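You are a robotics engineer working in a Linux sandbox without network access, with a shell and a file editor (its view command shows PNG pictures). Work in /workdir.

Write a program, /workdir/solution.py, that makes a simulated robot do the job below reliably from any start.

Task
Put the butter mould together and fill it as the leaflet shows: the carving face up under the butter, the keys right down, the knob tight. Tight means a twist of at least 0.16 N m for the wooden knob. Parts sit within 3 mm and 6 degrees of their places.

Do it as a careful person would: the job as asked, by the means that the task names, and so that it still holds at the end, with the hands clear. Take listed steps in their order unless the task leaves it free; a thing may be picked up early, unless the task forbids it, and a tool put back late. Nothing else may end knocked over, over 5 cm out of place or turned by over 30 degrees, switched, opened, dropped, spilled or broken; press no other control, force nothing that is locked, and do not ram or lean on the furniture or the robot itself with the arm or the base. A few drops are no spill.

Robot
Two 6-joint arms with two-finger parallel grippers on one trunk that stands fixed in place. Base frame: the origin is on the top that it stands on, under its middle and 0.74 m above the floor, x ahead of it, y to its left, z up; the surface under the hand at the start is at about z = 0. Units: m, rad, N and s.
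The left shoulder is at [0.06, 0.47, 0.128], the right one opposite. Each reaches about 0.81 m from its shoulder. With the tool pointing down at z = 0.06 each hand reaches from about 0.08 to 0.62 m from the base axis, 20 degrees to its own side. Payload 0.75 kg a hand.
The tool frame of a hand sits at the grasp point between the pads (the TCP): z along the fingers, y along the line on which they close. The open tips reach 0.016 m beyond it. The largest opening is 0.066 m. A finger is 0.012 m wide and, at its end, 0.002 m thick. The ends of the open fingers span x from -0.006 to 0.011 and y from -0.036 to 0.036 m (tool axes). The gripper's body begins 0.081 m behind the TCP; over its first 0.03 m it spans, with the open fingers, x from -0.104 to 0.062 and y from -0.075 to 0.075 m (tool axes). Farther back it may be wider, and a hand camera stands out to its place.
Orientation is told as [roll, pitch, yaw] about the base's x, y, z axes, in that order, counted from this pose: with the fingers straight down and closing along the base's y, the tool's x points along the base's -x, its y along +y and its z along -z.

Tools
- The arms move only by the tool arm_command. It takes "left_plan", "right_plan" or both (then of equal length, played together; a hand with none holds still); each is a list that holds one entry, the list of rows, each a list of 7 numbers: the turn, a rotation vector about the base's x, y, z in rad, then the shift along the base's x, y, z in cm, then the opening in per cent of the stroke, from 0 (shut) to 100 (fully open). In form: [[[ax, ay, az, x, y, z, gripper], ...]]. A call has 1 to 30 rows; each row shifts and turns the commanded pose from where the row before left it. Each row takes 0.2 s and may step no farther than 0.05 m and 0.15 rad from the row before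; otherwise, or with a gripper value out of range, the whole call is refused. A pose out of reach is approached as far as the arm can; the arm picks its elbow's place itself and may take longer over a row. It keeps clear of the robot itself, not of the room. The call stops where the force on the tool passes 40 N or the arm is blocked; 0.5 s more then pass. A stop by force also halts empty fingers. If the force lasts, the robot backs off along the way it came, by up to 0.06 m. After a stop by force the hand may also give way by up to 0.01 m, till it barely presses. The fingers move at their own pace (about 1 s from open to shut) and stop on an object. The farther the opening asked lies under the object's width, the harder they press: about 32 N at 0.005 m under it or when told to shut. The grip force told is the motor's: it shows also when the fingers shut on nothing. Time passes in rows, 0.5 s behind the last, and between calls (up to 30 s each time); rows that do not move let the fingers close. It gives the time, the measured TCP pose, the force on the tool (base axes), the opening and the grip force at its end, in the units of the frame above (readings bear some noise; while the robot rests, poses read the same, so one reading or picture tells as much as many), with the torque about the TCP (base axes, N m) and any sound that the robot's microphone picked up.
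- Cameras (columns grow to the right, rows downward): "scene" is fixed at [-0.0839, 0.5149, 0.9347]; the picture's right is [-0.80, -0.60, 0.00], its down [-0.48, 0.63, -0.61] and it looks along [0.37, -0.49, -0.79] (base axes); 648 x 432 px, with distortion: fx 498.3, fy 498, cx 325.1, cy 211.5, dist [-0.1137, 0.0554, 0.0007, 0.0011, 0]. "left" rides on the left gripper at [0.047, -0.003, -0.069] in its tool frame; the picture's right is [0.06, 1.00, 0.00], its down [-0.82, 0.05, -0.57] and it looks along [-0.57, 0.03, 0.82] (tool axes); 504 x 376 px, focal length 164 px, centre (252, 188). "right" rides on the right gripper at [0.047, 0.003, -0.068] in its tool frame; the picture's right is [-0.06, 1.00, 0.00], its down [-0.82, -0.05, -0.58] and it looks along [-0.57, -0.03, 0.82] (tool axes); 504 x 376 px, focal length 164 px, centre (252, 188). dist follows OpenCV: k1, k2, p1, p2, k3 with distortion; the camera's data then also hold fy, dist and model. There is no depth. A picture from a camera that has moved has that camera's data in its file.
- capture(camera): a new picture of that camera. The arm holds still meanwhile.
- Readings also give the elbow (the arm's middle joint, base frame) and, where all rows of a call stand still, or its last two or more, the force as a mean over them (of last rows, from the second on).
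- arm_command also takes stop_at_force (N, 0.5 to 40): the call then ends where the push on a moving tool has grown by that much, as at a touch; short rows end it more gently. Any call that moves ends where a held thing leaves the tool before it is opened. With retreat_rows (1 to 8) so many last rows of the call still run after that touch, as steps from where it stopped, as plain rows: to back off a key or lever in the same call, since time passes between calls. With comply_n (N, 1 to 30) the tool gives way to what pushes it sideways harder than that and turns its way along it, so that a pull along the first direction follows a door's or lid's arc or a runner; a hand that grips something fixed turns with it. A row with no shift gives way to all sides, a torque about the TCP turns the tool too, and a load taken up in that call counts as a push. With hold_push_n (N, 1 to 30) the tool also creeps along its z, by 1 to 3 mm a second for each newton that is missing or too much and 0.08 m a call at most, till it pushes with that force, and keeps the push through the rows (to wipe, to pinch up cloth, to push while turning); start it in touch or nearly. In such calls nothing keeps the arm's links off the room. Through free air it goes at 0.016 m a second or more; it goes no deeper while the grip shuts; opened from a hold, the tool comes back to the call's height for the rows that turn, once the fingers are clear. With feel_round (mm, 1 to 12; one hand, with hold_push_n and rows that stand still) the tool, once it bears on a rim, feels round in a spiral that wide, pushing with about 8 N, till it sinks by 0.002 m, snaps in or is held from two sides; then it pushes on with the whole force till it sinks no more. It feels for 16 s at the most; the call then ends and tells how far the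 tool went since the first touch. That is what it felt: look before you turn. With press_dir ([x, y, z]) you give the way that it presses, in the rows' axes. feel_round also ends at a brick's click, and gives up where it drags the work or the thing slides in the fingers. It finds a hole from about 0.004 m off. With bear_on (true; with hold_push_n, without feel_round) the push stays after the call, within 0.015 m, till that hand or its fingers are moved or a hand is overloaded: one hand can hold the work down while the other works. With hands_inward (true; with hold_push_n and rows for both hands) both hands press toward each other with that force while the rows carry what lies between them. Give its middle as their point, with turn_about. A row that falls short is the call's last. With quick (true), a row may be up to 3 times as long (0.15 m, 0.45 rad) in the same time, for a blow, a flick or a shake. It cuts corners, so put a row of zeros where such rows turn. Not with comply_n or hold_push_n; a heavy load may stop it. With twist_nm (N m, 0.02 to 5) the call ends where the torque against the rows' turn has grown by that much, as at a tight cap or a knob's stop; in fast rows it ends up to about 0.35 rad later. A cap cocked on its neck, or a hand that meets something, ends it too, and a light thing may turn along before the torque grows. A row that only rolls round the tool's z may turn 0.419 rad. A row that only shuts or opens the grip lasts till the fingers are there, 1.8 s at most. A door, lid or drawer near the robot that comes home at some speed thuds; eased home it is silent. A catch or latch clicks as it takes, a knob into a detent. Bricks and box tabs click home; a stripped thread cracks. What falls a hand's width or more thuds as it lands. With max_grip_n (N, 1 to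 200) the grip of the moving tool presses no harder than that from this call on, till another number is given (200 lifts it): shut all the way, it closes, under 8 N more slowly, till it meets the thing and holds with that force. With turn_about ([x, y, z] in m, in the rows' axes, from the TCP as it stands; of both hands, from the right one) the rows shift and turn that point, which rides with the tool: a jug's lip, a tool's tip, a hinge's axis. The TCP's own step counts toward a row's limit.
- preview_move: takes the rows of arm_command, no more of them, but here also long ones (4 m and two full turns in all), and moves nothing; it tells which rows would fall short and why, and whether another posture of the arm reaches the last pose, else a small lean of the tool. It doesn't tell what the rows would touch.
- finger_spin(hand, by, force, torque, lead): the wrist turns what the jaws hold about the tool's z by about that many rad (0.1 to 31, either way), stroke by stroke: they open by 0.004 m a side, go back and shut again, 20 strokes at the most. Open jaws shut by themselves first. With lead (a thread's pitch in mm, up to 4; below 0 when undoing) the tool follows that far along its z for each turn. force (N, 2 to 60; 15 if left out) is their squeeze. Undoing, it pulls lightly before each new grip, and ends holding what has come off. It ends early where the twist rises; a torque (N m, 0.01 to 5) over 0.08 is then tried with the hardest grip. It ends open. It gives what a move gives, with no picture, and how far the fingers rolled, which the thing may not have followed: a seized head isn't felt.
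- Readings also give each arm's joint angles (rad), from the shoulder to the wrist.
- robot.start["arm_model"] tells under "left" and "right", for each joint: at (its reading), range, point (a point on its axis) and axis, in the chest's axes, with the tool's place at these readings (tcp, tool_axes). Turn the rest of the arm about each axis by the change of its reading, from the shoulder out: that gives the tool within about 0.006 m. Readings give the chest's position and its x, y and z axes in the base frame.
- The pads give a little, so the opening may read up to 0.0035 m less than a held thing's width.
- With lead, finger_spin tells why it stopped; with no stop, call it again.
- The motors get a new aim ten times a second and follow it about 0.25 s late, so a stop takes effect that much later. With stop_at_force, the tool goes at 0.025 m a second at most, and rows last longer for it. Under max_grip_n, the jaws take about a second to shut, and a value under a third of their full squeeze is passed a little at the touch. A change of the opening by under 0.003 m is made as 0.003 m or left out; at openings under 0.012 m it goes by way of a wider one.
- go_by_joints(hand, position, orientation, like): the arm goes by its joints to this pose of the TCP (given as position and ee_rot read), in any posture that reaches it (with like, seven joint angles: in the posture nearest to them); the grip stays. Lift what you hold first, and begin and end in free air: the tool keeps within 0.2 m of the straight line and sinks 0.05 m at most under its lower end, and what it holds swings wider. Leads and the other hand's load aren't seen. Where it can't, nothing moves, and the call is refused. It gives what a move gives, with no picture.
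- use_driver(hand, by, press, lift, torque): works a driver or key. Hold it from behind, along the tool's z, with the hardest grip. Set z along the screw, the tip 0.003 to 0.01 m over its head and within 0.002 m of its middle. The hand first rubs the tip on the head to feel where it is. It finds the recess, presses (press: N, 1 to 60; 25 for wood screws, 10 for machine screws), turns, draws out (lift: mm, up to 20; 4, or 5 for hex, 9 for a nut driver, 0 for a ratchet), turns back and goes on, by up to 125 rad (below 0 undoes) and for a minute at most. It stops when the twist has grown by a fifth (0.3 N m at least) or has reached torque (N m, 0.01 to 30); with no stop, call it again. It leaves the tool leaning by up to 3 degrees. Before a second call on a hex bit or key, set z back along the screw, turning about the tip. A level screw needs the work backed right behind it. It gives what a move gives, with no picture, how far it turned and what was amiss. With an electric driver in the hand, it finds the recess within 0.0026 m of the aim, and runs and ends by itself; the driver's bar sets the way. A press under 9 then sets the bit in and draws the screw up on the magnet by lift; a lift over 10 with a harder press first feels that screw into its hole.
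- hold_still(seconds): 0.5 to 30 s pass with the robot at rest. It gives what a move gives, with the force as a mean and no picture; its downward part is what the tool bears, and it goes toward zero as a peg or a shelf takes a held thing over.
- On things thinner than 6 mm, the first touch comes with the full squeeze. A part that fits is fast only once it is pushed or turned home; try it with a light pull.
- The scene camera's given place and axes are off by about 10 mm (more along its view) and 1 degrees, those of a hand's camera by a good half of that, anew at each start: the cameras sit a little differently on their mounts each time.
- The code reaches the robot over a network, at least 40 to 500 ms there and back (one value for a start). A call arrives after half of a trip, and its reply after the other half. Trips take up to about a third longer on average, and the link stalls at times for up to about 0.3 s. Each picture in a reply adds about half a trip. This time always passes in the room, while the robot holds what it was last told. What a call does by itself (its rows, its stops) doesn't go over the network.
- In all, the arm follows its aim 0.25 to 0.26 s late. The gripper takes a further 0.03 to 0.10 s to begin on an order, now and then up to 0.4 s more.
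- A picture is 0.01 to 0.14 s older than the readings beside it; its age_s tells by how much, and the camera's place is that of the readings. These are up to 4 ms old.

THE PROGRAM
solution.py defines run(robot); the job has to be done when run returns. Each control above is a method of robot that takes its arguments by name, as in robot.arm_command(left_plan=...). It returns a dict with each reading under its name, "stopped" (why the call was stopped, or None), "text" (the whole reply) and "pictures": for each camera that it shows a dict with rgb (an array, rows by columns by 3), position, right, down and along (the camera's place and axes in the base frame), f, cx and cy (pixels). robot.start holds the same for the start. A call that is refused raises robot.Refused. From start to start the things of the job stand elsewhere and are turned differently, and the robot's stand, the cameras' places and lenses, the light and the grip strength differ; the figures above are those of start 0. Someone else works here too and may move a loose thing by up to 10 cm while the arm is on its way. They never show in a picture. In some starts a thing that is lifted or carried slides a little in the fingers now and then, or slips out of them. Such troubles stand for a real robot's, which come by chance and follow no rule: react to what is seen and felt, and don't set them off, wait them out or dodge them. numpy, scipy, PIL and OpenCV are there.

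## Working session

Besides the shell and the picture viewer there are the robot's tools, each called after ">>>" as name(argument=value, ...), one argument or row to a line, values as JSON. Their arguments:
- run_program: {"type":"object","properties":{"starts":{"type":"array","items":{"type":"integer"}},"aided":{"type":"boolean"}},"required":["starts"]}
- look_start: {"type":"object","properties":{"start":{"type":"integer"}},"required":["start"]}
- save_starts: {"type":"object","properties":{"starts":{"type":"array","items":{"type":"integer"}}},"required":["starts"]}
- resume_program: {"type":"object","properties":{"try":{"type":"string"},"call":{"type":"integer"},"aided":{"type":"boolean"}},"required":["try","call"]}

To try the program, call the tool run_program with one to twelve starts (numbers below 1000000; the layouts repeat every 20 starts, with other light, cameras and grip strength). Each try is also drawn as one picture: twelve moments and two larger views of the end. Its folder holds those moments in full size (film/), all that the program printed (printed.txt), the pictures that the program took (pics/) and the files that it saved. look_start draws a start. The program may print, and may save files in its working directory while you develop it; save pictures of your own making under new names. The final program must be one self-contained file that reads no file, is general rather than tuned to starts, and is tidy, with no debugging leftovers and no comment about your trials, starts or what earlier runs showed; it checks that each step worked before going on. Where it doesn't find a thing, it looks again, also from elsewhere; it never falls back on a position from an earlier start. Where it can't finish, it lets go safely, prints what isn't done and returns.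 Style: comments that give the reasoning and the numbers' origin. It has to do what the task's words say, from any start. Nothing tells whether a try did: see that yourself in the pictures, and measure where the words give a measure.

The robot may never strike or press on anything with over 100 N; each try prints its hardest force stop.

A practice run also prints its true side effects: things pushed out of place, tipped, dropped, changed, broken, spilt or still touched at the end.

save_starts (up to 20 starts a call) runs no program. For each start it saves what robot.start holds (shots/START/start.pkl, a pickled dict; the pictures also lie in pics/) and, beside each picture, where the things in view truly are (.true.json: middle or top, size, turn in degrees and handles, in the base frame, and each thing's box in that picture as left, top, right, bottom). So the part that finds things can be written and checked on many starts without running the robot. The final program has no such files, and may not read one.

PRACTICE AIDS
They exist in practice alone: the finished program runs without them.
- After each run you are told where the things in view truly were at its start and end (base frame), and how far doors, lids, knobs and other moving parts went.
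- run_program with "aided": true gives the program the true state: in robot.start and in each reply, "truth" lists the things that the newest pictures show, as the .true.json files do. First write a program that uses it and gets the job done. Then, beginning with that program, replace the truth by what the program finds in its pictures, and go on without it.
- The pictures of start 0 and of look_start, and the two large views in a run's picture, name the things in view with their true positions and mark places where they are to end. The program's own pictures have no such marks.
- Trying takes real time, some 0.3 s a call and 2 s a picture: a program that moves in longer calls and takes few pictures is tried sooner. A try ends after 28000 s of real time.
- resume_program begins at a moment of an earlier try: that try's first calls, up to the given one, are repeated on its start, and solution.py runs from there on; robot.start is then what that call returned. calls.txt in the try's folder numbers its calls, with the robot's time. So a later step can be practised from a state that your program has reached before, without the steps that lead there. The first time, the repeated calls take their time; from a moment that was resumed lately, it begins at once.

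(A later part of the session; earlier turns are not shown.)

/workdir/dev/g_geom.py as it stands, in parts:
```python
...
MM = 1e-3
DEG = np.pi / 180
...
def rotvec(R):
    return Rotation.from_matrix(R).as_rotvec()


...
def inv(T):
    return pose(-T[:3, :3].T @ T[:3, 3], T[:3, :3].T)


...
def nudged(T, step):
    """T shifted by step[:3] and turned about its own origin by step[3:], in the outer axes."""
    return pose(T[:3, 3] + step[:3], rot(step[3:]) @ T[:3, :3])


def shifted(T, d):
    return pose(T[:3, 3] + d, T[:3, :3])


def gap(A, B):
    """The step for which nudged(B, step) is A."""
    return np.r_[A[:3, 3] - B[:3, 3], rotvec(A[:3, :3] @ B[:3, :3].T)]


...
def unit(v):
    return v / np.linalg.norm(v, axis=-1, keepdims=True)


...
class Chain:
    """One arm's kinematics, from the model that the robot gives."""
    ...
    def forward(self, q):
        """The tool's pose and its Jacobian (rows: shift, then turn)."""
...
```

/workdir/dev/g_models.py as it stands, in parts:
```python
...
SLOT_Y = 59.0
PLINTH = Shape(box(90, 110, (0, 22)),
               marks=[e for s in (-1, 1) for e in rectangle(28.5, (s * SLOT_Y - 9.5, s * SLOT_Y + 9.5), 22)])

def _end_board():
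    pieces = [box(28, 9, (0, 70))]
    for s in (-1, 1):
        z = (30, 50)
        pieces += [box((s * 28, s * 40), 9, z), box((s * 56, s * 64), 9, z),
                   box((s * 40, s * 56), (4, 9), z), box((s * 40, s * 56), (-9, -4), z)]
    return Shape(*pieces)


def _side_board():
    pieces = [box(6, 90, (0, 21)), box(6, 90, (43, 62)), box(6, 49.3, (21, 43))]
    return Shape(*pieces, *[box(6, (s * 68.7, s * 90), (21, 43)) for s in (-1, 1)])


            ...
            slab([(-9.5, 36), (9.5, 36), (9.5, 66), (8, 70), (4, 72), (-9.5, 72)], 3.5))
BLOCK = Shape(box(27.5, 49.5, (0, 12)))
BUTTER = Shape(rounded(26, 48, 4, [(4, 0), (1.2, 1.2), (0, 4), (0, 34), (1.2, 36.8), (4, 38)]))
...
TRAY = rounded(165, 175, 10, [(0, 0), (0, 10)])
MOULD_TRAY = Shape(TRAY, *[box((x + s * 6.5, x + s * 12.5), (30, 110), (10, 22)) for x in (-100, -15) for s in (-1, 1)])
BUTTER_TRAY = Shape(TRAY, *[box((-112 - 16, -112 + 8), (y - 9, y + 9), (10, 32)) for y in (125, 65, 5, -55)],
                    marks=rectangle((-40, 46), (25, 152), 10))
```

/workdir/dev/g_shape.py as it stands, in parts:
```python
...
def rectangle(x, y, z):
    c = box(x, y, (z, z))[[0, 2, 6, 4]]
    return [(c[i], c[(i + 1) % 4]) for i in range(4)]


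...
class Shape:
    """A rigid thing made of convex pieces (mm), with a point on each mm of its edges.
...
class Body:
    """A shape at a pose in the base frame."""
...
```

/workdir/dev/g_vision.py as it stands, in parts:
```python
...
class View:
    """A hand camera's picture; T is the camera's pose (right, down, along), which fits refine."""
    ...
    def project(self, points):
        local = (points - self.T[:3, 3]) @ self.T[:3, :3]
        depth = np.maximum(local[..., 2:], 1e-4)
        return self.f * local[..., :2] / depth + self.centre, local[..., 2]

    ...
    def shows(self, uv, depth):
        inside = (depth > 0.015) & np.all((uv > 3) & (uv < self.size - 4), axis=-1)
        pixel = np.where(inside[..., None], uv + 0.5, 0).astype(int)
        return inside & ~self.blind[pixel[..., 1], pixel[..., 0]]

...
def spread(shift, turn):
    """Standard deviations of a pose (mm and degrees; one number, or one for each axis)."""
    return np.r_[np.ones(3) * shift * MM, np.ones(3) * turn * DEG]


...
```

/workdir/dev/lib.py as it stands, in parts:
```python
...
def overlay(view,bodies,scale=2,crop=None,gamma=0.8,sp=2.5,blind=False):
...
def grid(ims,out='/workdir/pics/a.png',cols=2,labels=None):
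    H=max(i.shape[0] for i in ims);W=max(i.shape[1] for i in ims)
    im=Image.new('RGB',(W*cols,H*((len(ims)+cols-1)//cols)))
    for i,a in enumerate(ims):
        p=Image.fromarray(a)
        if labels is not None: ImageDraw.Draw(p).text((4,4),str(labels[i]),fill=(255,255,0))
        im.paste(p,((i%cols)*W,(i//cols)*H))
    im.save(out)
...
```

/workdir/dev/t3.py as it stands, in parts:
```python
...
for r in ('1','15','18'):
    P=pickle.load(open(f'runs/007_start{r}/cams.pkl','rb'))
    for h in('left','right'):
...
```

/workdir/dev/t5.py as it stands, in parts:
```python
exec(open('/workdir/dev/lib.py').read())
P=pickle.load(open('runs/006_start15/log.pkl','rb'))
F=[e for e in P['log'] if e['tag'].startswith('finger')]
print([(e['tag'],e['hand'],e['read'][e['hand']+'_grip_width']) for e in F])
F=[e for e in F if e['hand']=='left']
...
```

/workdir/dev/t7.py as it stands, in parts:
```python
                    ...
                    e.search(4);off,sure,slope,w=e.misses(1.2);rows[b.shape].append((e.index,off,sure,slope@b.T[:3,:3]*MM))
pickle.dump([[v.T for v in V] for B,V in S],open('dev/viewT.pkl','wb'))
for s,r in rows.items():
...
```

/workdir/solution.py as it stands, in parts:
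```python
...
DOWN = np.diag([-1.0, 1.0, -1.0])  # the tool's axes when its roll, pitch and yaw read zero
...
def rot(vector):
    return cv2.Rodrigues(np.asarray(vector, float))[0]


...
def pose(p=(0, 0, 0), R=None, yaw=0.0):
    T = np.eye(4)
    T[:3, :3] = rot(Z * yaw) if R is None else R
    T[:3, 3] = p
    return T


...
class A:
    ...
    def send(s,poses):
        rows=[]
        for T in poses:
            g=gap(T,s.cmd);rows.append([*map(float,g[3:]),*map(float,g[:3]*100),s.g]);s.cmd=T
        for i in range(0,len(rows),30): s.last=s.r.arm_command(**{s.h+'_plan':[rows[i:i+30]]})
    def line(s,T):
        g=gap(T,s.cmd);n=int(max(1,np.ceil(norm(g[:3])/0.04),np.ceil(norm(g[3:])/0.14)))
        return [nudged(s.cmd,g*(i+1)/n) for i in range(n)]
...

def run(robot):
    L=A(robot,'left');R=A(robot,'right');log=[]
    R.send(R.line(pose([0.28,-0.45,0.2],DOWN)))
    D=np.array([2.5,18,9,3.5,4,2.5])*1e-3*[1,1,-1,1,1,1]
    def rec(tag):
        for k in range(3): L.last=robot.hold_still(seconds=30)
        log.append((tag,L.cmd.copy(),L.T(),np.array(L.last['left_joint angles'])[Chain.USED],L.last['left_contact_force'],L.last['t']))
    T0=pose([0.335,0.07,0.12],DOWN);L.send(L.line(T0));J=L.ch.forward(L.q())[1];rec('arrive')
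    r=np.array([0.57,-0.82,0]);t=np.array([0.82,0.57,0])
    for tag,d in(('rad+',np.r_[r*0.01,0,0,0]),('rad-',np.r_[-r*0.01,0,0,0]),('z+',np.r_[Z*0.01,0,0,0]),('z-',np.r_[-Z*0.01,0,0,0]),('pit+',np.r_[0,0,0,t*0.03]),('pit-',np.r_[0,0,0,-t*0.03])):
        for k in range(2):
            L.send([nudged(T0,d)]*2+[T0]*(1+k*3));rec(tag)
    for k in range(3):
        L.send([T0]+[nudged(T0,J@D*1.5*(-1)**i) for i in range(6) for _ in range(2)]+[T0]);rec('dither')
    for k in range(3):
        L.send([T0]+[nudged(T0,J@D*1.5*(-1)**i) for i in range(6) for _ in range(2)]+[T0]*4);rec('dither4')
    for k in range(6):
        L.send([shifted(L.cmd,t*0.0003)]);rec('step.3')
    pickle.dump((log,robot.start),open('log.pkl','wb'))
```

View /workdir/pics/a.png

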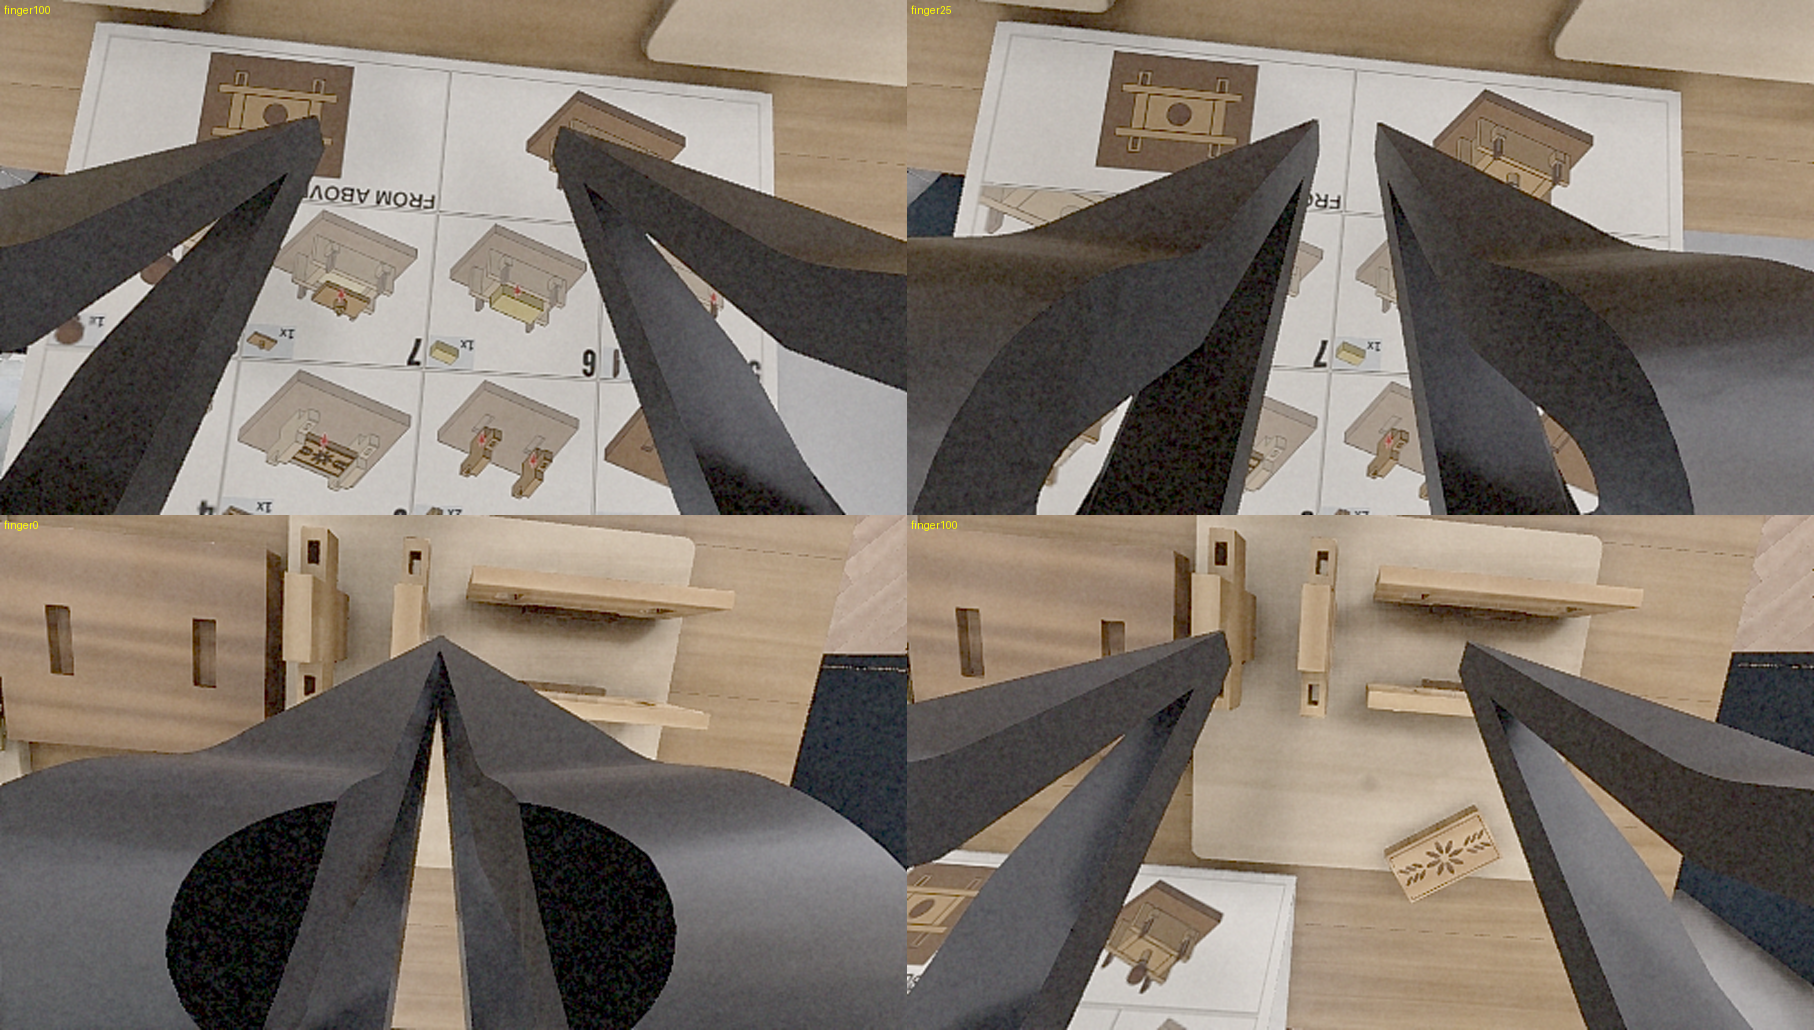

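```bash
cd /workdir && python3 - <<'E'
s=open('dev/g_models.py').read()
s=s.replace("rectangle(28.5, (s * SLOT_Y - 9.5, s * SLOT_Y + 9.5), 22)","rectangle(28.6, (s * SLOT_Y - 9.6, s * SLOT_Y + 9.6), 22)")
s=s.replace("z = (30, 50)","z = (29, 50)").replace("s * 40","s * 39").replace("s * 56","s * 55")
s=s.replace("(0, 21)","(0, 20)").replace("(21, 43)","(20, 43)").replace("49.3","49.4").replace("68.7","68.6")
s=s.replace("x + s * 12.5","x + s * 13").replace("box((-112 - 16, -112 + 8), (y - 9, y + 9)","box((-127.5, -103.6), (y - 9.7, y + 9.7)").replace("rectangle((-40, 46), (25, 152), 10)","rectangle((-40, 45.7), (24.4, 150.5), 10)")
s=s.replace("box(27.5, 49.5, (0, 12))","box(27.3, 49.4, (0, 12))")
open('dev/g_models.py','w').write(s)
E
cat > dev/t8.py <<'E'
exec(open('/workdir/dev/lib.py').read())
from scipy.optimize import least_squares
VT=pickle.load(open('dev/viewT.pkl','rb'));M={}
for r,TT in zip((1,15,18),VT):
    P=pickle.load(open(f'runs/007_start{r}/cams.pkl','rb'))
    A=[v for v in P['views'] if not(r==18 and v['hand']=='left')]
    for v,T in zip(A,TT): v['T']=T
    for h in('left','right'):
        ch=Chain(P['start'],h);V=[v for v in A if v['hand']==h]
        if not V: continue
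        def res(x): return np.concatenate([gap(v['T'],shifted(ch.forward(v['q']+x[:6])[0],x[12:15])@nudged(v['Xc'],x[6:12]))/spread(0.5,0.15) for v in V]+[x[:6]/0.05,x[6:12]/spread(6,0.6),x[12:]/0.01])
        x=least_squares(res,np.zeros(15),loss='soft_l1',max_nfev=15).x
        rr=res(x)[:6*len(V)].reshape(-1,6)*[.5,.5,.5,.15,.15,.15]
        print(r,h,'mad',1.48*np.median(abs(rr),0),'dq',(x[:6]/DEG).round(1),'cam',(x[6:9]*1000).round(1),(x[9:12]/DEG).round(1),'base',(x[12:15]*1000).round(1))
        M[r,h]=nudged(V[0]['Xc'],x[6:12])
pickle.dump(M,open('dev/mounts.pkl','wb'))
# finger
data=[]
for r in(1,15):
    P=pickle.load(open(f'runs/006_start{r}/log.pkl','rb'))
    for h in('left','right'):
        for e in [e for e in P['log'] if e['tag'].startswith('finger') and e['hand']==h][:4]:
            v=View(e['pic']);v.T=M[r,h];data.append((v,e['read'][h+'_grip_width'],(r,h)))
def finger(p):
    xa,xb,ya,t,zt,xc,xd,yb,yc=p
    return np.vstack([box((xa,xb),(ya,ya+t),(zt,zt)),box((xc,xd),(yb,yc),(-30,-30))])[::2]
def outline(v,pts):
    uv=v.project(pts)[0];h=ConvexHull(uv);return h.equations
p=np.array([-5,5,0,2,16,-18,18,1,14.])
import itertools
def lines(p,w,s):
    F=finger(p)*MM;F[:,1]=s*(F[:,1]+w/2)
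    return [(F[3],F[7]),(F[0],F[4]),(F[0],F[2]),(F[2],F[3])]
for reach in(20,12,8,4,3):
    obs=[]
    for v,w,k in data:
        for s in(-1,1):
            for j,(a,b) in enumerate(lines(p,w,s)):
                t=np.linspace(0.1,0.9,30 if j<2 else 4);uv,d=v.project(a+np.outer(t,b-a));n=unit(uv[-1]-uv[0])@np.array([[0,1],[-1,0.]])
                c=v.project(np.mean([l[1] for l in lines(p,w,s)[:2]],0))[0]
                if n@(c-uv[0])>0:n=-n
                o=np.arange(-reach,reach+.1,.25);g=cv2.remap(v.colour[...,0],(uv[:,None]+o[:,None]*n).astype(np.float32),None,cv2.INTER_LINEAR)
                dg=np.gradient(g,axis=1);i=dg.argmax(1);ok=v.shows(uv,d)&(dg.max(1)>1.5)&(i>0)&(i<len(o)-1)
                obs.append((v,w,s,j,(uv+o[i][:,None]*n)[ok],k))
    keys=sorted(set(o[5] for o in obs))
    def res(x):
        out=[]
        for v,w,s,j,q,k in obs:
            i=keys.index(k);v.T=nudged(M[k],x[9+6*i:15+6*i]*spread(0.4,0.1))
            uv=v.project(np.array(lines(x[:9],w,s)[j]))[0];n=unit(uv[1]-uv[0])@np.array([[0,1],[-1,0.]]);out.append((q-uv[0])@n)
        return np.concatenate(out+[x[9:]*3,(x[:9]-p)*0.2])
    x=least_squares(res,np.r_[p,np.zeros(6*len(keys))],loss='cauchy',f_scale=reach/6,max_nfev=20).x;p=x[:9];print(p,np.median(abs(res(x))))
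print(x[9:].reshape(-1,6)*[.4,.4,.4,.1,.1,.1])
ims=[]
for v,w,k in data[8:12]:
    F=finger(p);B=[Body(Shape((F+[0,w*500,0])*[1,s,1]),np.eye(4)) for s in(-1,1)];ims.append(overlay(v,B,1.8,(0,90,504,376),0.5))
grid(ims)
E
OMP_NUM_THREADS=1 python3 dev/t8.py
```

```text
1 left mad [0.22 0.21 0.24 0.05 0.06 0.04] dq [ 0.3  0.2 -0.4 -0.9 -1.9  0.4] cam [ 1.8 -3.2  7. ] [-0.3  0.6  0. ] base [-8.5 -0.7  0.1]
1 right mad [0.36 0.24 0.34 0.12 0.11 0.06] dq [ 1.6 -0.  -0.1 -4.8 -1.5 -1.1] cam [ 1.9 -0.1  7.6] [ 0.2  0.2 -1.1] base [-5.5  2.6  0.6]
15 left mad [0.37 0.34 0.36 0.09 0.17 0.06] dq [-0.5 -0.   0.5  1.6 -1.6  0.6] cam [-4.3  2.3 10.5] [-1.2 -0.3 -0.6] base [-3.6  1.1  3.2]
15 right mad [0.56 0.49 0.4  0.15 0.17 0.7 ] dq [-1.1 -0.3  0.1  4.4  0.4  1.1] cam [ 5.7  3.9 -9.5] [-0.6 -0.1  1.1] base [ 2.8 -5.5  2.3]
18 right mad [ 73.37 169.95  29.44  20.41  15.03  22.73] dq [ 3.7  0.5  0.7  1.8  1.5 -2.2] cam [-11.1  54.7 -12.6] [ 0.4  3.  -2.3] base [ 31.5 288.8   1.6]
[ -2.02   8.16   0.1    1.43  16.95 -18.03  17.52   4.37  22.5 ] 0.2964867393318231
[ -1.75   8.22  -0.04   1.53  16.84 -18.35  17.38   4.56  22.65] 0.2124908754186314
[ -1.7    8.27  -0.05   1.52  16.38 -18.3   17.39   4.55  22.38] 0.21400372993367522
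[ -1.72   8.22  -0.04   1.49  16.46 -18.36  17.36   4.57  22.38] 0.21587165491401578
[ -1.74   8.2   -0.02   1.55  16.28 -18.3   17.4    4.54  22.13] 0.22628112115799862
[[-0.25 -0.75  0.32  0.   -0.   -0.17]
 [-0.01  0.93 -0.87 -0.   -0.    1.24]
 [ 0.    0.05  0.   -0.    0.01  0.82]
 [ 0.15 -1.44 -0.45  0.   -0.   -0.94]]
```

View /workdir/pics/a.png

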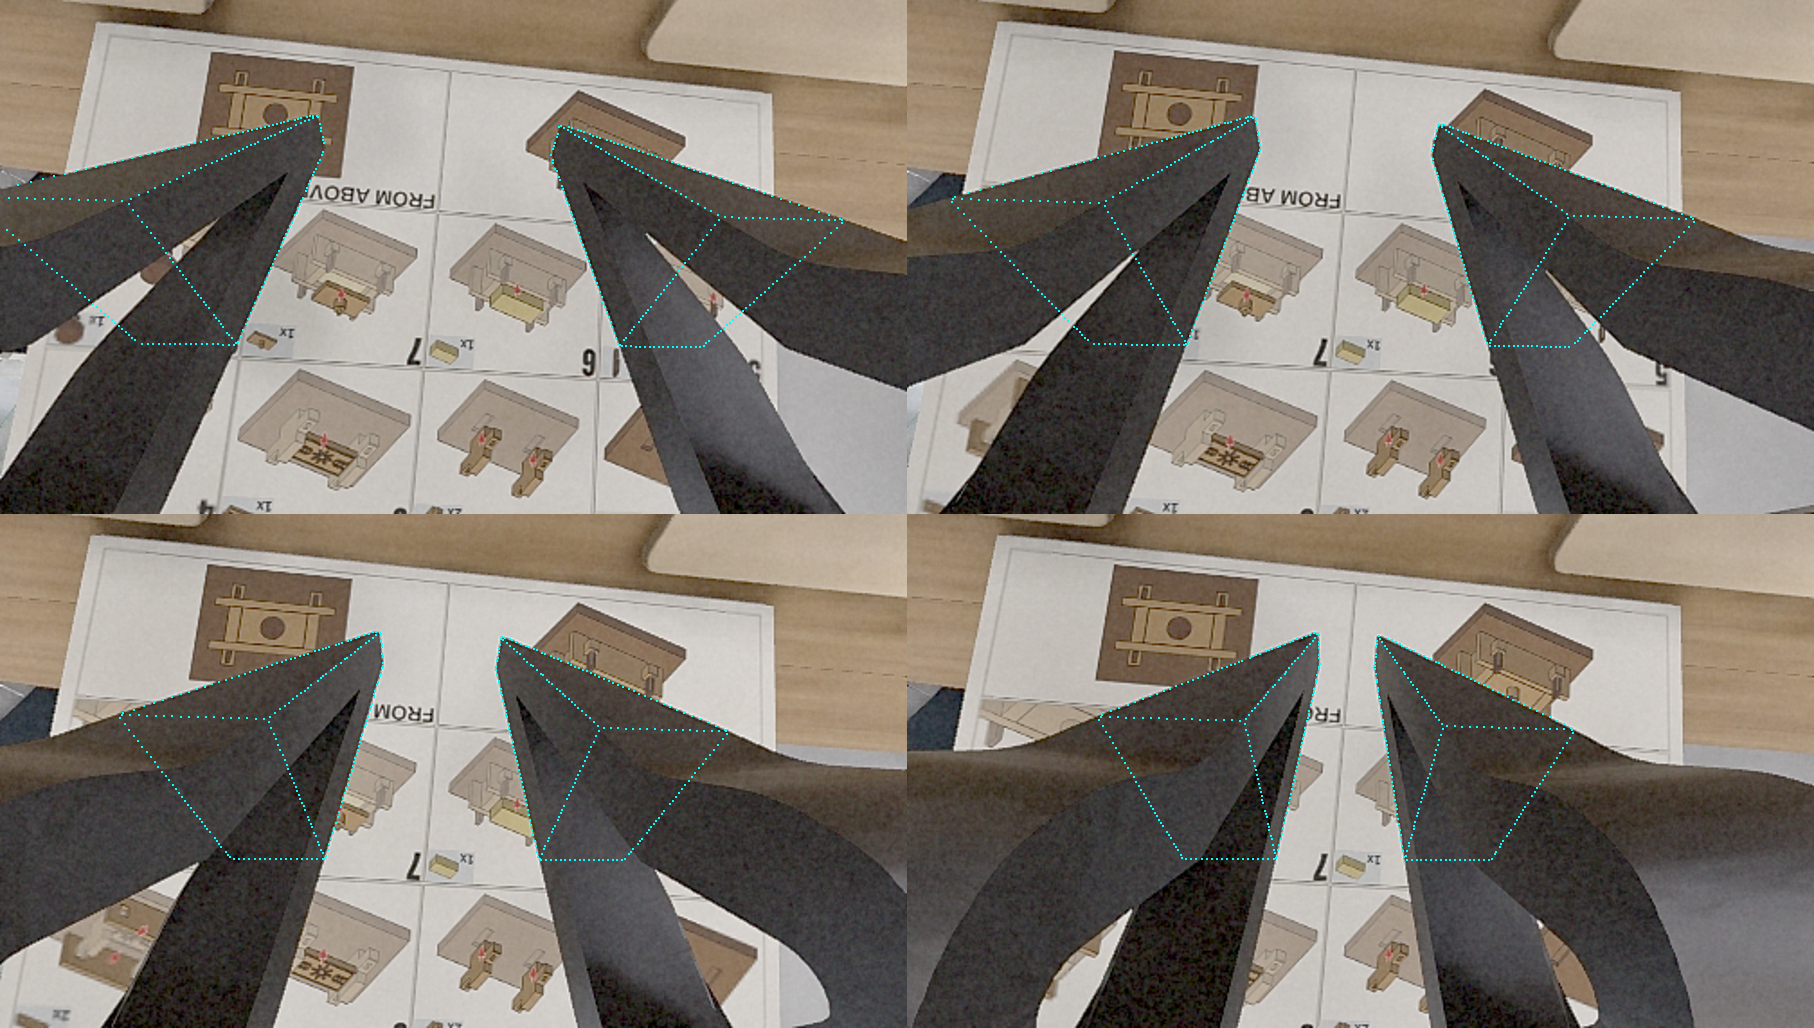

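```bash
cd /workdir && python3 - <<'E'
s=open('solution.py').read()
s=s[:s.index('def run(robot)')]+'''
def run(robot):
    L=A(robot,'left');R=A(robot,'right');log=[]
    R.send(R.line(pose([0.28,-0.45,0.2],DOWN)))
    D=np.array([2.5,18,9,3.5,4,2.5])*1e-3*[1,1,-1,1,1,1]
    def rec(tag):
        log.append((tag,L.cmd.copy(),L.T(),np.array(L.last['left_joint angles'])[Chain.USED],L.last['left_contact_force'],L.last['t'],L.last['left_wrist_torque']))
    T0=pose([0.335,0.07,0.12],DOWN);L.send(L.line(T0));J=L.ch.forward(L.q())[1];rec('arrive')
    away=J@(D*[6,4,6,4,4,4])
    for k in range(40):
        L.send([nudged(T0,away)]*3+[T0]*5);rec('same')
    for k in range(30):
        T=shifted(T0,Y*k*1e-4);L.send([nudged(T,away)]*3+[T]*5);rec('y')
    for k in range(40):
        L.send([nudged(L.cmd,-away*0.015)]*3);rec('on')
    pickle.dump((log,robot.start),open('log.pkl','wb'))
'''
open('solution.py','w').write(s)
E
cat > dev/t6.py <<'E'
exec(open('/workdir/dev/lib.py').read())
log,st=pickle.load(open(sys.argv[1]+'/log.pkl','rb'));ch=Chain(st,'left')
np.set_printoptions(formatter={'float':lambda v:f'{v:.1f}'},linewidth=250)
for t in('same','y','on'):
    L=[l for l in log if l[0]==t];G=np.array([gap(l[2],l[1])*1000 for l in L]);print(t)
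    for i in range(5):print(G[:,i])
    tau=np.array([ch.forward(l[3])[1].T@np.r_[l[4],l[6]] for l in L]);print('tau',(tau.mean(0)*100),tau.std(0)*100)
E
```

```text
(no output)
```

>>> run_program(
  starts=[1],
  aided=true,
)

```text
start 1: the program ran to its end; ended at 251 s after 112 calls; force stops 0; side effects: none; picture: runs/011_start1/film.png
truly, at the start (base frame, m): mould plinth middle [0.335, 0.015, 0.011], turned -90.0 degrees; end board middle [0.302, 0.25, 0.045], turned -90.0 degrees; side board middle [0.262, 0.38, 0.041], turned -90.0 degrees; end board middle [0.302, 0.18, 0.045], turned -90.0 degrees; side board middle [0.347, 0.38, 0.041], turned -90.0 degrees; walnut key middle [0.25, -0.155, 0.046], turned -90.0 degrees; walnut key middle [0.25, -0.215, 0.046], turned -90.0 degrees; walnut key middle [0.25, -0.275, 0.046], turned -90.0 degrees; walnut key middle [0.25, -0.335, 0.046], turned -90.0 degrees; carved block middle [0.453, 0.277, 0.016], turned 24.0 degrees; butter block middle [0.365, -0.195, 0.029], turned -90.0 degrees; presser plate middle [0.334, -0.331, 0.032], turned -70.0 degrees; wooden knob middle [0.472, -0.26, 0.027], turned -90.0 degrees; butter board middle [0.362, -0.28, 0.016], turned -90.0 degrees; mould board middle [0.362, 0.31, 0.011], turned -90.0 degrees; butter mould leaflet middle [0.636, 0.022, 0.133], turned -90.0 degrees
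truly, at the end (base frame, m): mould plinth middle [0.335, 0.015, 0.011], turned -90.0 degrees; end board middle [0.302, 0.25, 0.045], turned -90.0 degrees; side board middle [0.262, 0.38, 0.041], turned -90.0 degrees; end board middle [0.302, 0.18, 0.045], turned -90.0 degrees; side board middle [0.347, 0.38, 0.041], turned -90.0 degrees; walnut key middle [0.25, -0.155, 0.046], turned -90.0 degrees; walnut key middle [0.25, -0.215, 0.046], turned -90.0 degrees; walnut key middle [0.25, -0.275, 0.046], turned -90.0 degrees; walnut key middle [0.25, -0.335, 0.046], turned -90.0 degrees; carved block middle [0.453, 0.277, 0.016], turned 24.0 degrees; butter block middle [0.365, -0.195, 0.029], turned -90.0 degrees; presser plate middle [0.334, -0.331, 0.032], turned -70.0 degrees; wooden knob middle [0.472, -0.26, 0.027], turned -90.0 degrees; mould board middle [0.362, 0.31, 0.011], turned -90.0 degrees; butter board middle [0.362, -0.28, 0.016], turned -90.0 degrees; butter mould leaflet middle [0.636, 0.022, 0.133], turned -90.0 degrees
```

```bash
cd /workdir && python3 dev/t6.py runs/011_start1
```

```text
same
[-1.5 -3.1 -1.1 -2.0 -1.7 -3.6 -3.1 -4.4 -2.9 -1.5 -2.8 -0.6 -2.5 -1.6 -1.3 -3.4 -2.5 -2.9 -1.6 -1.0 -1.4 -0.8 -1.1 -2.6 -3.3 -2.6 -2.6 0.2 -0.5 -3.1 -2.4 -1.9 -0.3 -1.7 -1.7 -2.7 -3.3 -2.8 0.4 -1.8]
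[1.1 3.6 1.4 2.1 1.1 0.3 1.6 1.2 2.2 0.6 -0.2 -0.1 0.3 0.1 -0.3 -0.2 0.4 1.1 0.6 0.9 2.3 0.4 0.2 1.8 1.0 -0.1 0.8 2.3 1.4 1.9 0.6 0.0 -0.9 0.1 1.9 -0.9 1.3 1.4 0.6 1.0]
[-13.6 -14.5 -13.6 -12.7 -11.5 -12.3 -12.8 -14.2 -12.6 -12.9 -14.1 -14.0 -12.5 -11.6 -13.0 -13.8 -13.4 -13.6 -14.3 -14.5 -15.3 -14.9 -12.9 -13.4 -12.6 -13.8 -15.1 -14.4 -14.0 -14.6 -15.2 -14.9 -12.9 -13.6 -14.3 -13.8 -12.9 -15.1 -13.9 -13.1]
[24.0 21.0 22.0 24.0 22.0 24.0 23.0 24.0 24.0 23.0 24.0 26.0 23.0 24.0 26.0 24.0 23.0 25.0 23.0 23.0 19.0 21.0 24.0 21.0 23.0 26.0 24.0 22.0 26.0 21.0 25.0 26.0 21.0 27.0 23.0 26.0 26.0 24.0 24.0 21.0]
[16.0 19.0 16.0 16.0 19.0 16.0 19.0 17.0 14.0 19.0 17.0 16.0 19.0 17.0 16.0 16.0 19.0 16.0 19.0 16.0 19.0 16.0 16.0 19.0 16.0 16.0 14.0 19.0 17.0 21.0 18.0 16.0 19.0 19.0 16.0 16.0 16.0 16.0 16.0 19.0]
tau [18.9 -24.2 -314.4 13.7 -233.9 2.4] [27.9 26.1 24.4 11.9 10.2 2.2]
y
[-2.3 -1.0 -3.0 -2.0 -2.3 -0.9 -0.1 -1.3 -1.9 -2.6 -1.2 -0.7 -1.4 -2.6 -2.2 -1.3 -1.8 -3.3 -1.5 -2.7 -1.8 -1.6 -2.4 -1.7 -1.4 -0.5 -0.8 -2.5 -3.1 -1.5]
[3.4 1.4 0.1 0.3 1.2 0.7 1.3 1.7 0.2 -0.5 -0.4 1.8 2.1 2.7 1.4 2.8 1.9 2.5 0.3 -0.1 -0.9 -1.7 0.7 1.9 0.4 0.6 -0.3 -0.2 1.5 2.2]
[-12.8 -13.0 -12.0 -12.3 -13.6 -13.8 -14.6 -13.5 -13.5 -15.0 -14.0 -14.0 -14.4 -14.1 -13.6 -14.0 -14.1 -13.6 -11.5 -12.2 -13.0 -15.0 -15.8 -14.0 -14.2 -14.2 -12.5 -14.5 -14.6 -13.9]
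[25.0 26.0 24.0 23.0 24.0 23.0 23.0 21.0 23.0 25.0 21.0 24.0 26.0 21.0 24.0 24.0 21.0 23.0 21.0 21.0 24.0 23.0 21.0 22.0 24.0 19.0 23.0 25.0 19.0 23.0]
[16.0 16.0 18.0 18.0 16.0 14.0 16.0 19.0 16.0 16.0 19.0 17.0 15.0 19.0 17.0 15.0 12.0 16.0 14.0 21.0 19.0 16.0 19.0 18.0 16.0 19.0 17.0 16.0 19.0 16.0]
tau [10.4 -31.1 -316.0 9.3 -229.6 2.1] [23.7 26.9 24.6 10.5 13.2 1.8]
on
[-1.6 -2.1 -2.2 -2.3 -2.1 -2.1 -2.2 -2.3 -2.4 -1.9 -2.0 -2.2 -2.2 -2.4 -2.3 -2.3 -2.6 -2.6 -2.8 -2.9 -2.4 -2.4 -2.7 -2.3 -2.0 -2.0 -2.1 -2.3 -2.5 -3.3 -3.4 -3.5 -3.3 -3.2 -3.2 -2.6 -2.7 -2.9 -2.9 -3.1]
[2.2 2.6 2.6 2.5 2.1 1.9 2.0 1.7 1.3 1.0 0.9 0.9 1.1 1.0 0.6 0.5 0.6 0.5 0.6 0.5 0.6 0.5 0.6 0.6 0.4 0.2 0.2 0.3 0.3 1.5 1.4 1.4 1.4 0.9 0.8 1.2 1.2 0.9 0.9 0.6]
[-14.0 -14.0 -14.0 -14.0 -13.8 -13.7 -13.5 -13.3 -13.1 -13.7 -13.9 -13.5 -13.6 -13.5 -13.3 -13.3 -13.2 -13.1 -13.3 -13.2 -13.0 -12.9 -12.8 -12.6 -12.3 -12.3 -12.3 -12.6 -12.7 -12.9 -13.0 -13.0 -12.8 -12.4 -12.2 -12.1 -12.1 -12.0 -11.9 -11.7]
[23.3 23.6 21.9 22.2 22.5 22.8 21.1 21.4 21.7 19.0 19.3 17.6 17.9 18.2 17.5 17.8 18.1 18.4 18.7 19.0 19.3 18.6 16.9 17.2 19.5 17.8 18.1 20.4 20.7 18.0 18.3 16.6 16.9 17.2 15.5 15.8 16.1 16.4 16.7 17.0]
[16.5 16.9 17.4 17.9 18.3 16.8 17.2 17.7 18.2 13.6 14.1 14.5 15.0 13.5 13.9 14.4 14.9 15.3 15.8 16.2 16.7 16.2 16.6 17.1 15.5 16.0 14.5 15.9 16.4 11.8 12.3 12.8 13.2 12.7 12.1 12.6 13.1 12.5 13.0 13.5]
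tau [3.7 40.0 -162.9 5.6 -154.7 1.0] [19.1 51.1 98.4 8.0 50.5 2.0]
```

```bash
cd /workdir && python3 - <<'E'
s=open('solution.py').read()
s=s[:s.index('def run(robot)')]+'''
def run(robot):
    L=A(robot,'left');R=A(robot,'right');log=[]
    R.send(R.line(pose([0.28,-0.45,0.2],DOWN)))
    D=np.array([2.5,16,8,3.5,4,2.5])*1e-3
    rng=np.random.default_rng(0)
    T0=pose([0.335,0.0,0.14],rot(X*-0.25)@rot(Z*-1.57)@DOWN);L.send(L.line(pose([0.335,0.1,0.2],T0[:3,:3]))+[]);L.send(L.line(T0))
    bias=np.zeros(6)
    for name,soft,damp,gain,rows in(('plain',1.5,[0]*6,1,2),('soft',4,[0]*6,.8,2),('wrist',1.5,[3,3,3,.7,.7,.7],1,2),('wrist1',1.5,[3,3,3,.7,.7,.7],0.8,1),('wristsoft',3,[3,3,3,.7,.7,.7],1,2)):
        E=[]
        for k in range(5):
            T=nudged(T0,np.r_[rng.normal(0,0.004,3),rng.normal(0,0.01,3)]);e=[]
            for it in range(12):
                q=L.q();J=L.ch.forward(q)[1];g=gap(T,L.T())
                s=np.linalg.solve(J,gap(L.cmd,L.T()))-bias
                bias+=s-np.clip(s,-D,D)
                W=1/np.array([.2,.2,.6,5,5,5])*1000
                Aj=np.vstack([J*W[:,None],np.diag(damp)*1000/5]);dq=np.linalg.lstsq(Aj,np.r_[g*W,np.zeros(6)],rcond=None)[0]*gain
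                L.send([nudged(L.T(),J@(dq+bias+D*np.tanh(dq/(soft*1e-3))))]*rows)
                e.append(gap(L.T(),T)*1000)
            E.append(e)
        E=np.array(E);print(name,'lat',np.sqrt((E[...,:2]**2).mean((0,2))),'z',np.sqrt((E[:,4:,2]**2).mean()).round(2),'rot',np.sqrt((E[:,4:,3:]**2).mean()).round(1),'bias',bias*1000)
        log.append(E)
    pickle.dump((log,robot.start),open('log.pkl','wb'))
'''
open('solution.py','w').write(s)
E
```

```text
(no output)
```

>>> run_program(
  starts=[1],
  aided=true,
)

```text
start 1: the program ran to its end; ended at 419 s after 303 calls; force stops 0; side effects: none; picture: runs/012_start1/film.png
truly, at the start (base frame, m): mould plinth middle [0.335, 0.015, 0.011], turned -90.0 degrees; end board middle [0.302, 0.25, 0.045], turned -90.0 degrees; side board middle [0.262, 0.38, 0.041], turned -90.0 degrees; end board middle [0.302, 0.18, 0.045], turned -90.0 degrees; side board middle [0.347, 0.38, 0.041], turned -90.0 degrees; walnut key middle [0.25, -0.155, 0.046], turned -90.0 degrees; walnut key middle [0.25, -0.215, 0.046], turned -90.0 degrees; walnut key middle [0.25, -0.275, 0.046], turned -90.0 degrees; walnut key middle [0.25, -0.335, 0.046], turned -90.0 degrees; carved block middle [0.453, 0.277, 0.016], turned 24.0 degrees; butter block middle [0.365, -0.195, 0.029], turned -90.0 degrees; presser plate middle [0.334, -0.331, 0.032], turned -70.0 degrees; wooden knob middle [0.472, -0.26, 0.027], turned -90.0 degrees; butter board middle [0.362, -0.28, 0.016], turned -90.0 degrees; mould board middle [0.362, 0.31, 0.011], turned -90.0 degrees; butter mould leaflet middle [0.636, 0.022, 0.133], turned -90.0 degrees
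truly, at the end (base frame, m): mould plinth middle [0.335, 0.015, 0.011], turned -90.0 degrees; end board middle [0.302, 0.25, 0.045], turned -90.0 degrees; side board middle [0.262, 0.38, 0.041], turned -90.0 degrees; end board middle [0.302, 0.18, 0.045], turned -90.0 degrees; side board middle [0.347, 0.38, 0.041], turned -90.0 degrees; walnut key middle [0.25, -0.155, 0.046], turned -90.0 degrees; walnut key middle [0.25, -0.215, 0.046], turned -90.0 degrees; walnut key middle [0.25, -0.275, 0.046], turned -90.0 degrees; walnut key middle [0.25, -0.335, 0.046], turned -90.0 degrees; carved block middle [0.453, 0.277, 0.016], turned 24.0 degrees; butter block middle [0.365, -0.195, 0.029], turned -90.0 degrees; presser plate middle [0.334, -0.331, 0.032], turned -70.0 degrees; wooden knob middle [0.472, -0.26, 0.027], turned -90.0 degrees; butter board middle [0.362, -0.28, 0.016], turned -90.0 degrees; butter mould leaflet middle [0.636, 0.022, 0.133], turned -90.0 degrees; mould board middle [0.362, 0.31, 0.011], turned -90.0 degrees
plain lat [0.96 0.81 0.63 0.65 0.71 0.99 0.87 0.56 0.65 0.44 0.56 0.33] z 1.49 rot 2.9 bias [  7.31 -26.79   5.2  -20.65 -16.36  13.08]
soft lat [1.39 0.67 0.56 0.49 0.59 0.39 0.38 0.36 0.36 0.39 0.69 0.38] z 1.59 rot 2.2 bias [  9.59 -25.38  16.85 -19.82 -23.42  10.51]
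wrist lat [1.16 1.08 0.57 0.42 0.99 0.89 0.57 0.36 0.51 0.59 0.4  0.45] z 1.23 rot 11.4 bias [  8.64 -21.07  12.16 -24.03 -13.87  18.44]
wrist1 lat [2.06 0.95 0.66 0.5  0.42 0.54 0.62 0.64 0.81 0.45 0.44 0.53] z 1.46 rot 16.6 bias [  6.89 -13.86  10.03 -22.   -20.64  15.61]
wristsoft lat [1.06 0.63 0.7  0.48 0.83 0.71 0.4  1.02 0.51 0.33 0.47 0.37] z 0.82 rot 7.9 bias [  5.48 -13.51   7.63 -21.8  -17.58  16.81]
```

```bash
cd /workdir && cat > dev/t5.py <<'E'
exec(open('/workdir/dev/lib.py').read())
for r in (1,15,18):
    P=pickle.load(open(f'runs/007_start{r}/log.pkl','rb'))
    for h in('left','right'):
        E=[e for e in P['log'] if e['hand']==h]
        Xs=[inv(pose(e['read'][h+'_position'],Rotation.from_euler('xyz',e['read'][h+'_ee_rot']).as_matrix()@DOWN))@View(e['pic']).told for e in E]
        G=np.array([gap(x,Xs[0]) for x in Xs]);Xc=nudged(Xs[0],np.median(G,0));st=P['start']
        X0=inv(pose(st[h+'_position'],Rotation.from_euler('xyz',st[h+'_ee_rot']).as_matrix()@DOWN))@View(st['pictures'][h]).told
        print(r,h,Xc[:3,3]*1000,rotvec(Xc[:3,:3])/DEG,'sd',G.std(0)*1000,'start',gap(X0,Xc)*1000)
print({k:v for k,v in E[0]['pic'].items() if k!='rgb'})
E
python3 dev/t5.py
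```

```text
1 left [ 46.88  -2.16 -68.34] [-28.04 -26.46  83.62] sd [0.48 0.44 0.21 0.93 0.7  0.68] start [-0.11  0.28 -0.05  0.57  0.73  0.1 ]
1 right [ 46.8    3.02 -67.69] [-26.81 -28.53  90.2 ] sd [0.36 0.33 0.21 0.99 0.99 0.7 ] start [-0.62 -0.2  -0.19 -0.17 -0.01 -0.81]
15 left [ 46.75  -2.37 -68.41] [-28.07 -26.47  83.69] sd [0.39 0.45 0.23 0.6  0.71 0.65] start [ 0.13 -0.1  -0.19  0.97 -0.9  -0.43]
15 right [ 46.77   2.77 -67.83] [-26.84 -28.58  90.26] sd [0.3  0.33 0.18 0.7  0.77 0.53] start [-0.16  0.05 -0.02  0.36 -0.16 -0.18]
18 left [ 47.41  -3.22 -68.39] [-28.1  -26.43  83.64] sd [0.43 0.39 0.2  0.65 0.63 0.59] start [ 0.2  -0.28 -0.24  0.18 -0.19  0.52]
18 right [ 47.44   2.84 -67.88] [-26.88 -28.52  90.19] sd [0.28 0.35 0.18 0.54 0.63 0.7 ] start [-0.13  0.04  0.16 -0.05 -0.49  1.07]
{'position': array([ 0.24, -0.4 ,  0.23]), 'right': array([-0.12,  0.99, -0.07]), 'down': array([0.87, 0.13, 0.47]), 'along': array([ 0.48, -0.  , -0.88]), 'f': 163.5, 'cx': 252.0, 'cy': 188.0, 'age_s': 0.037}
```

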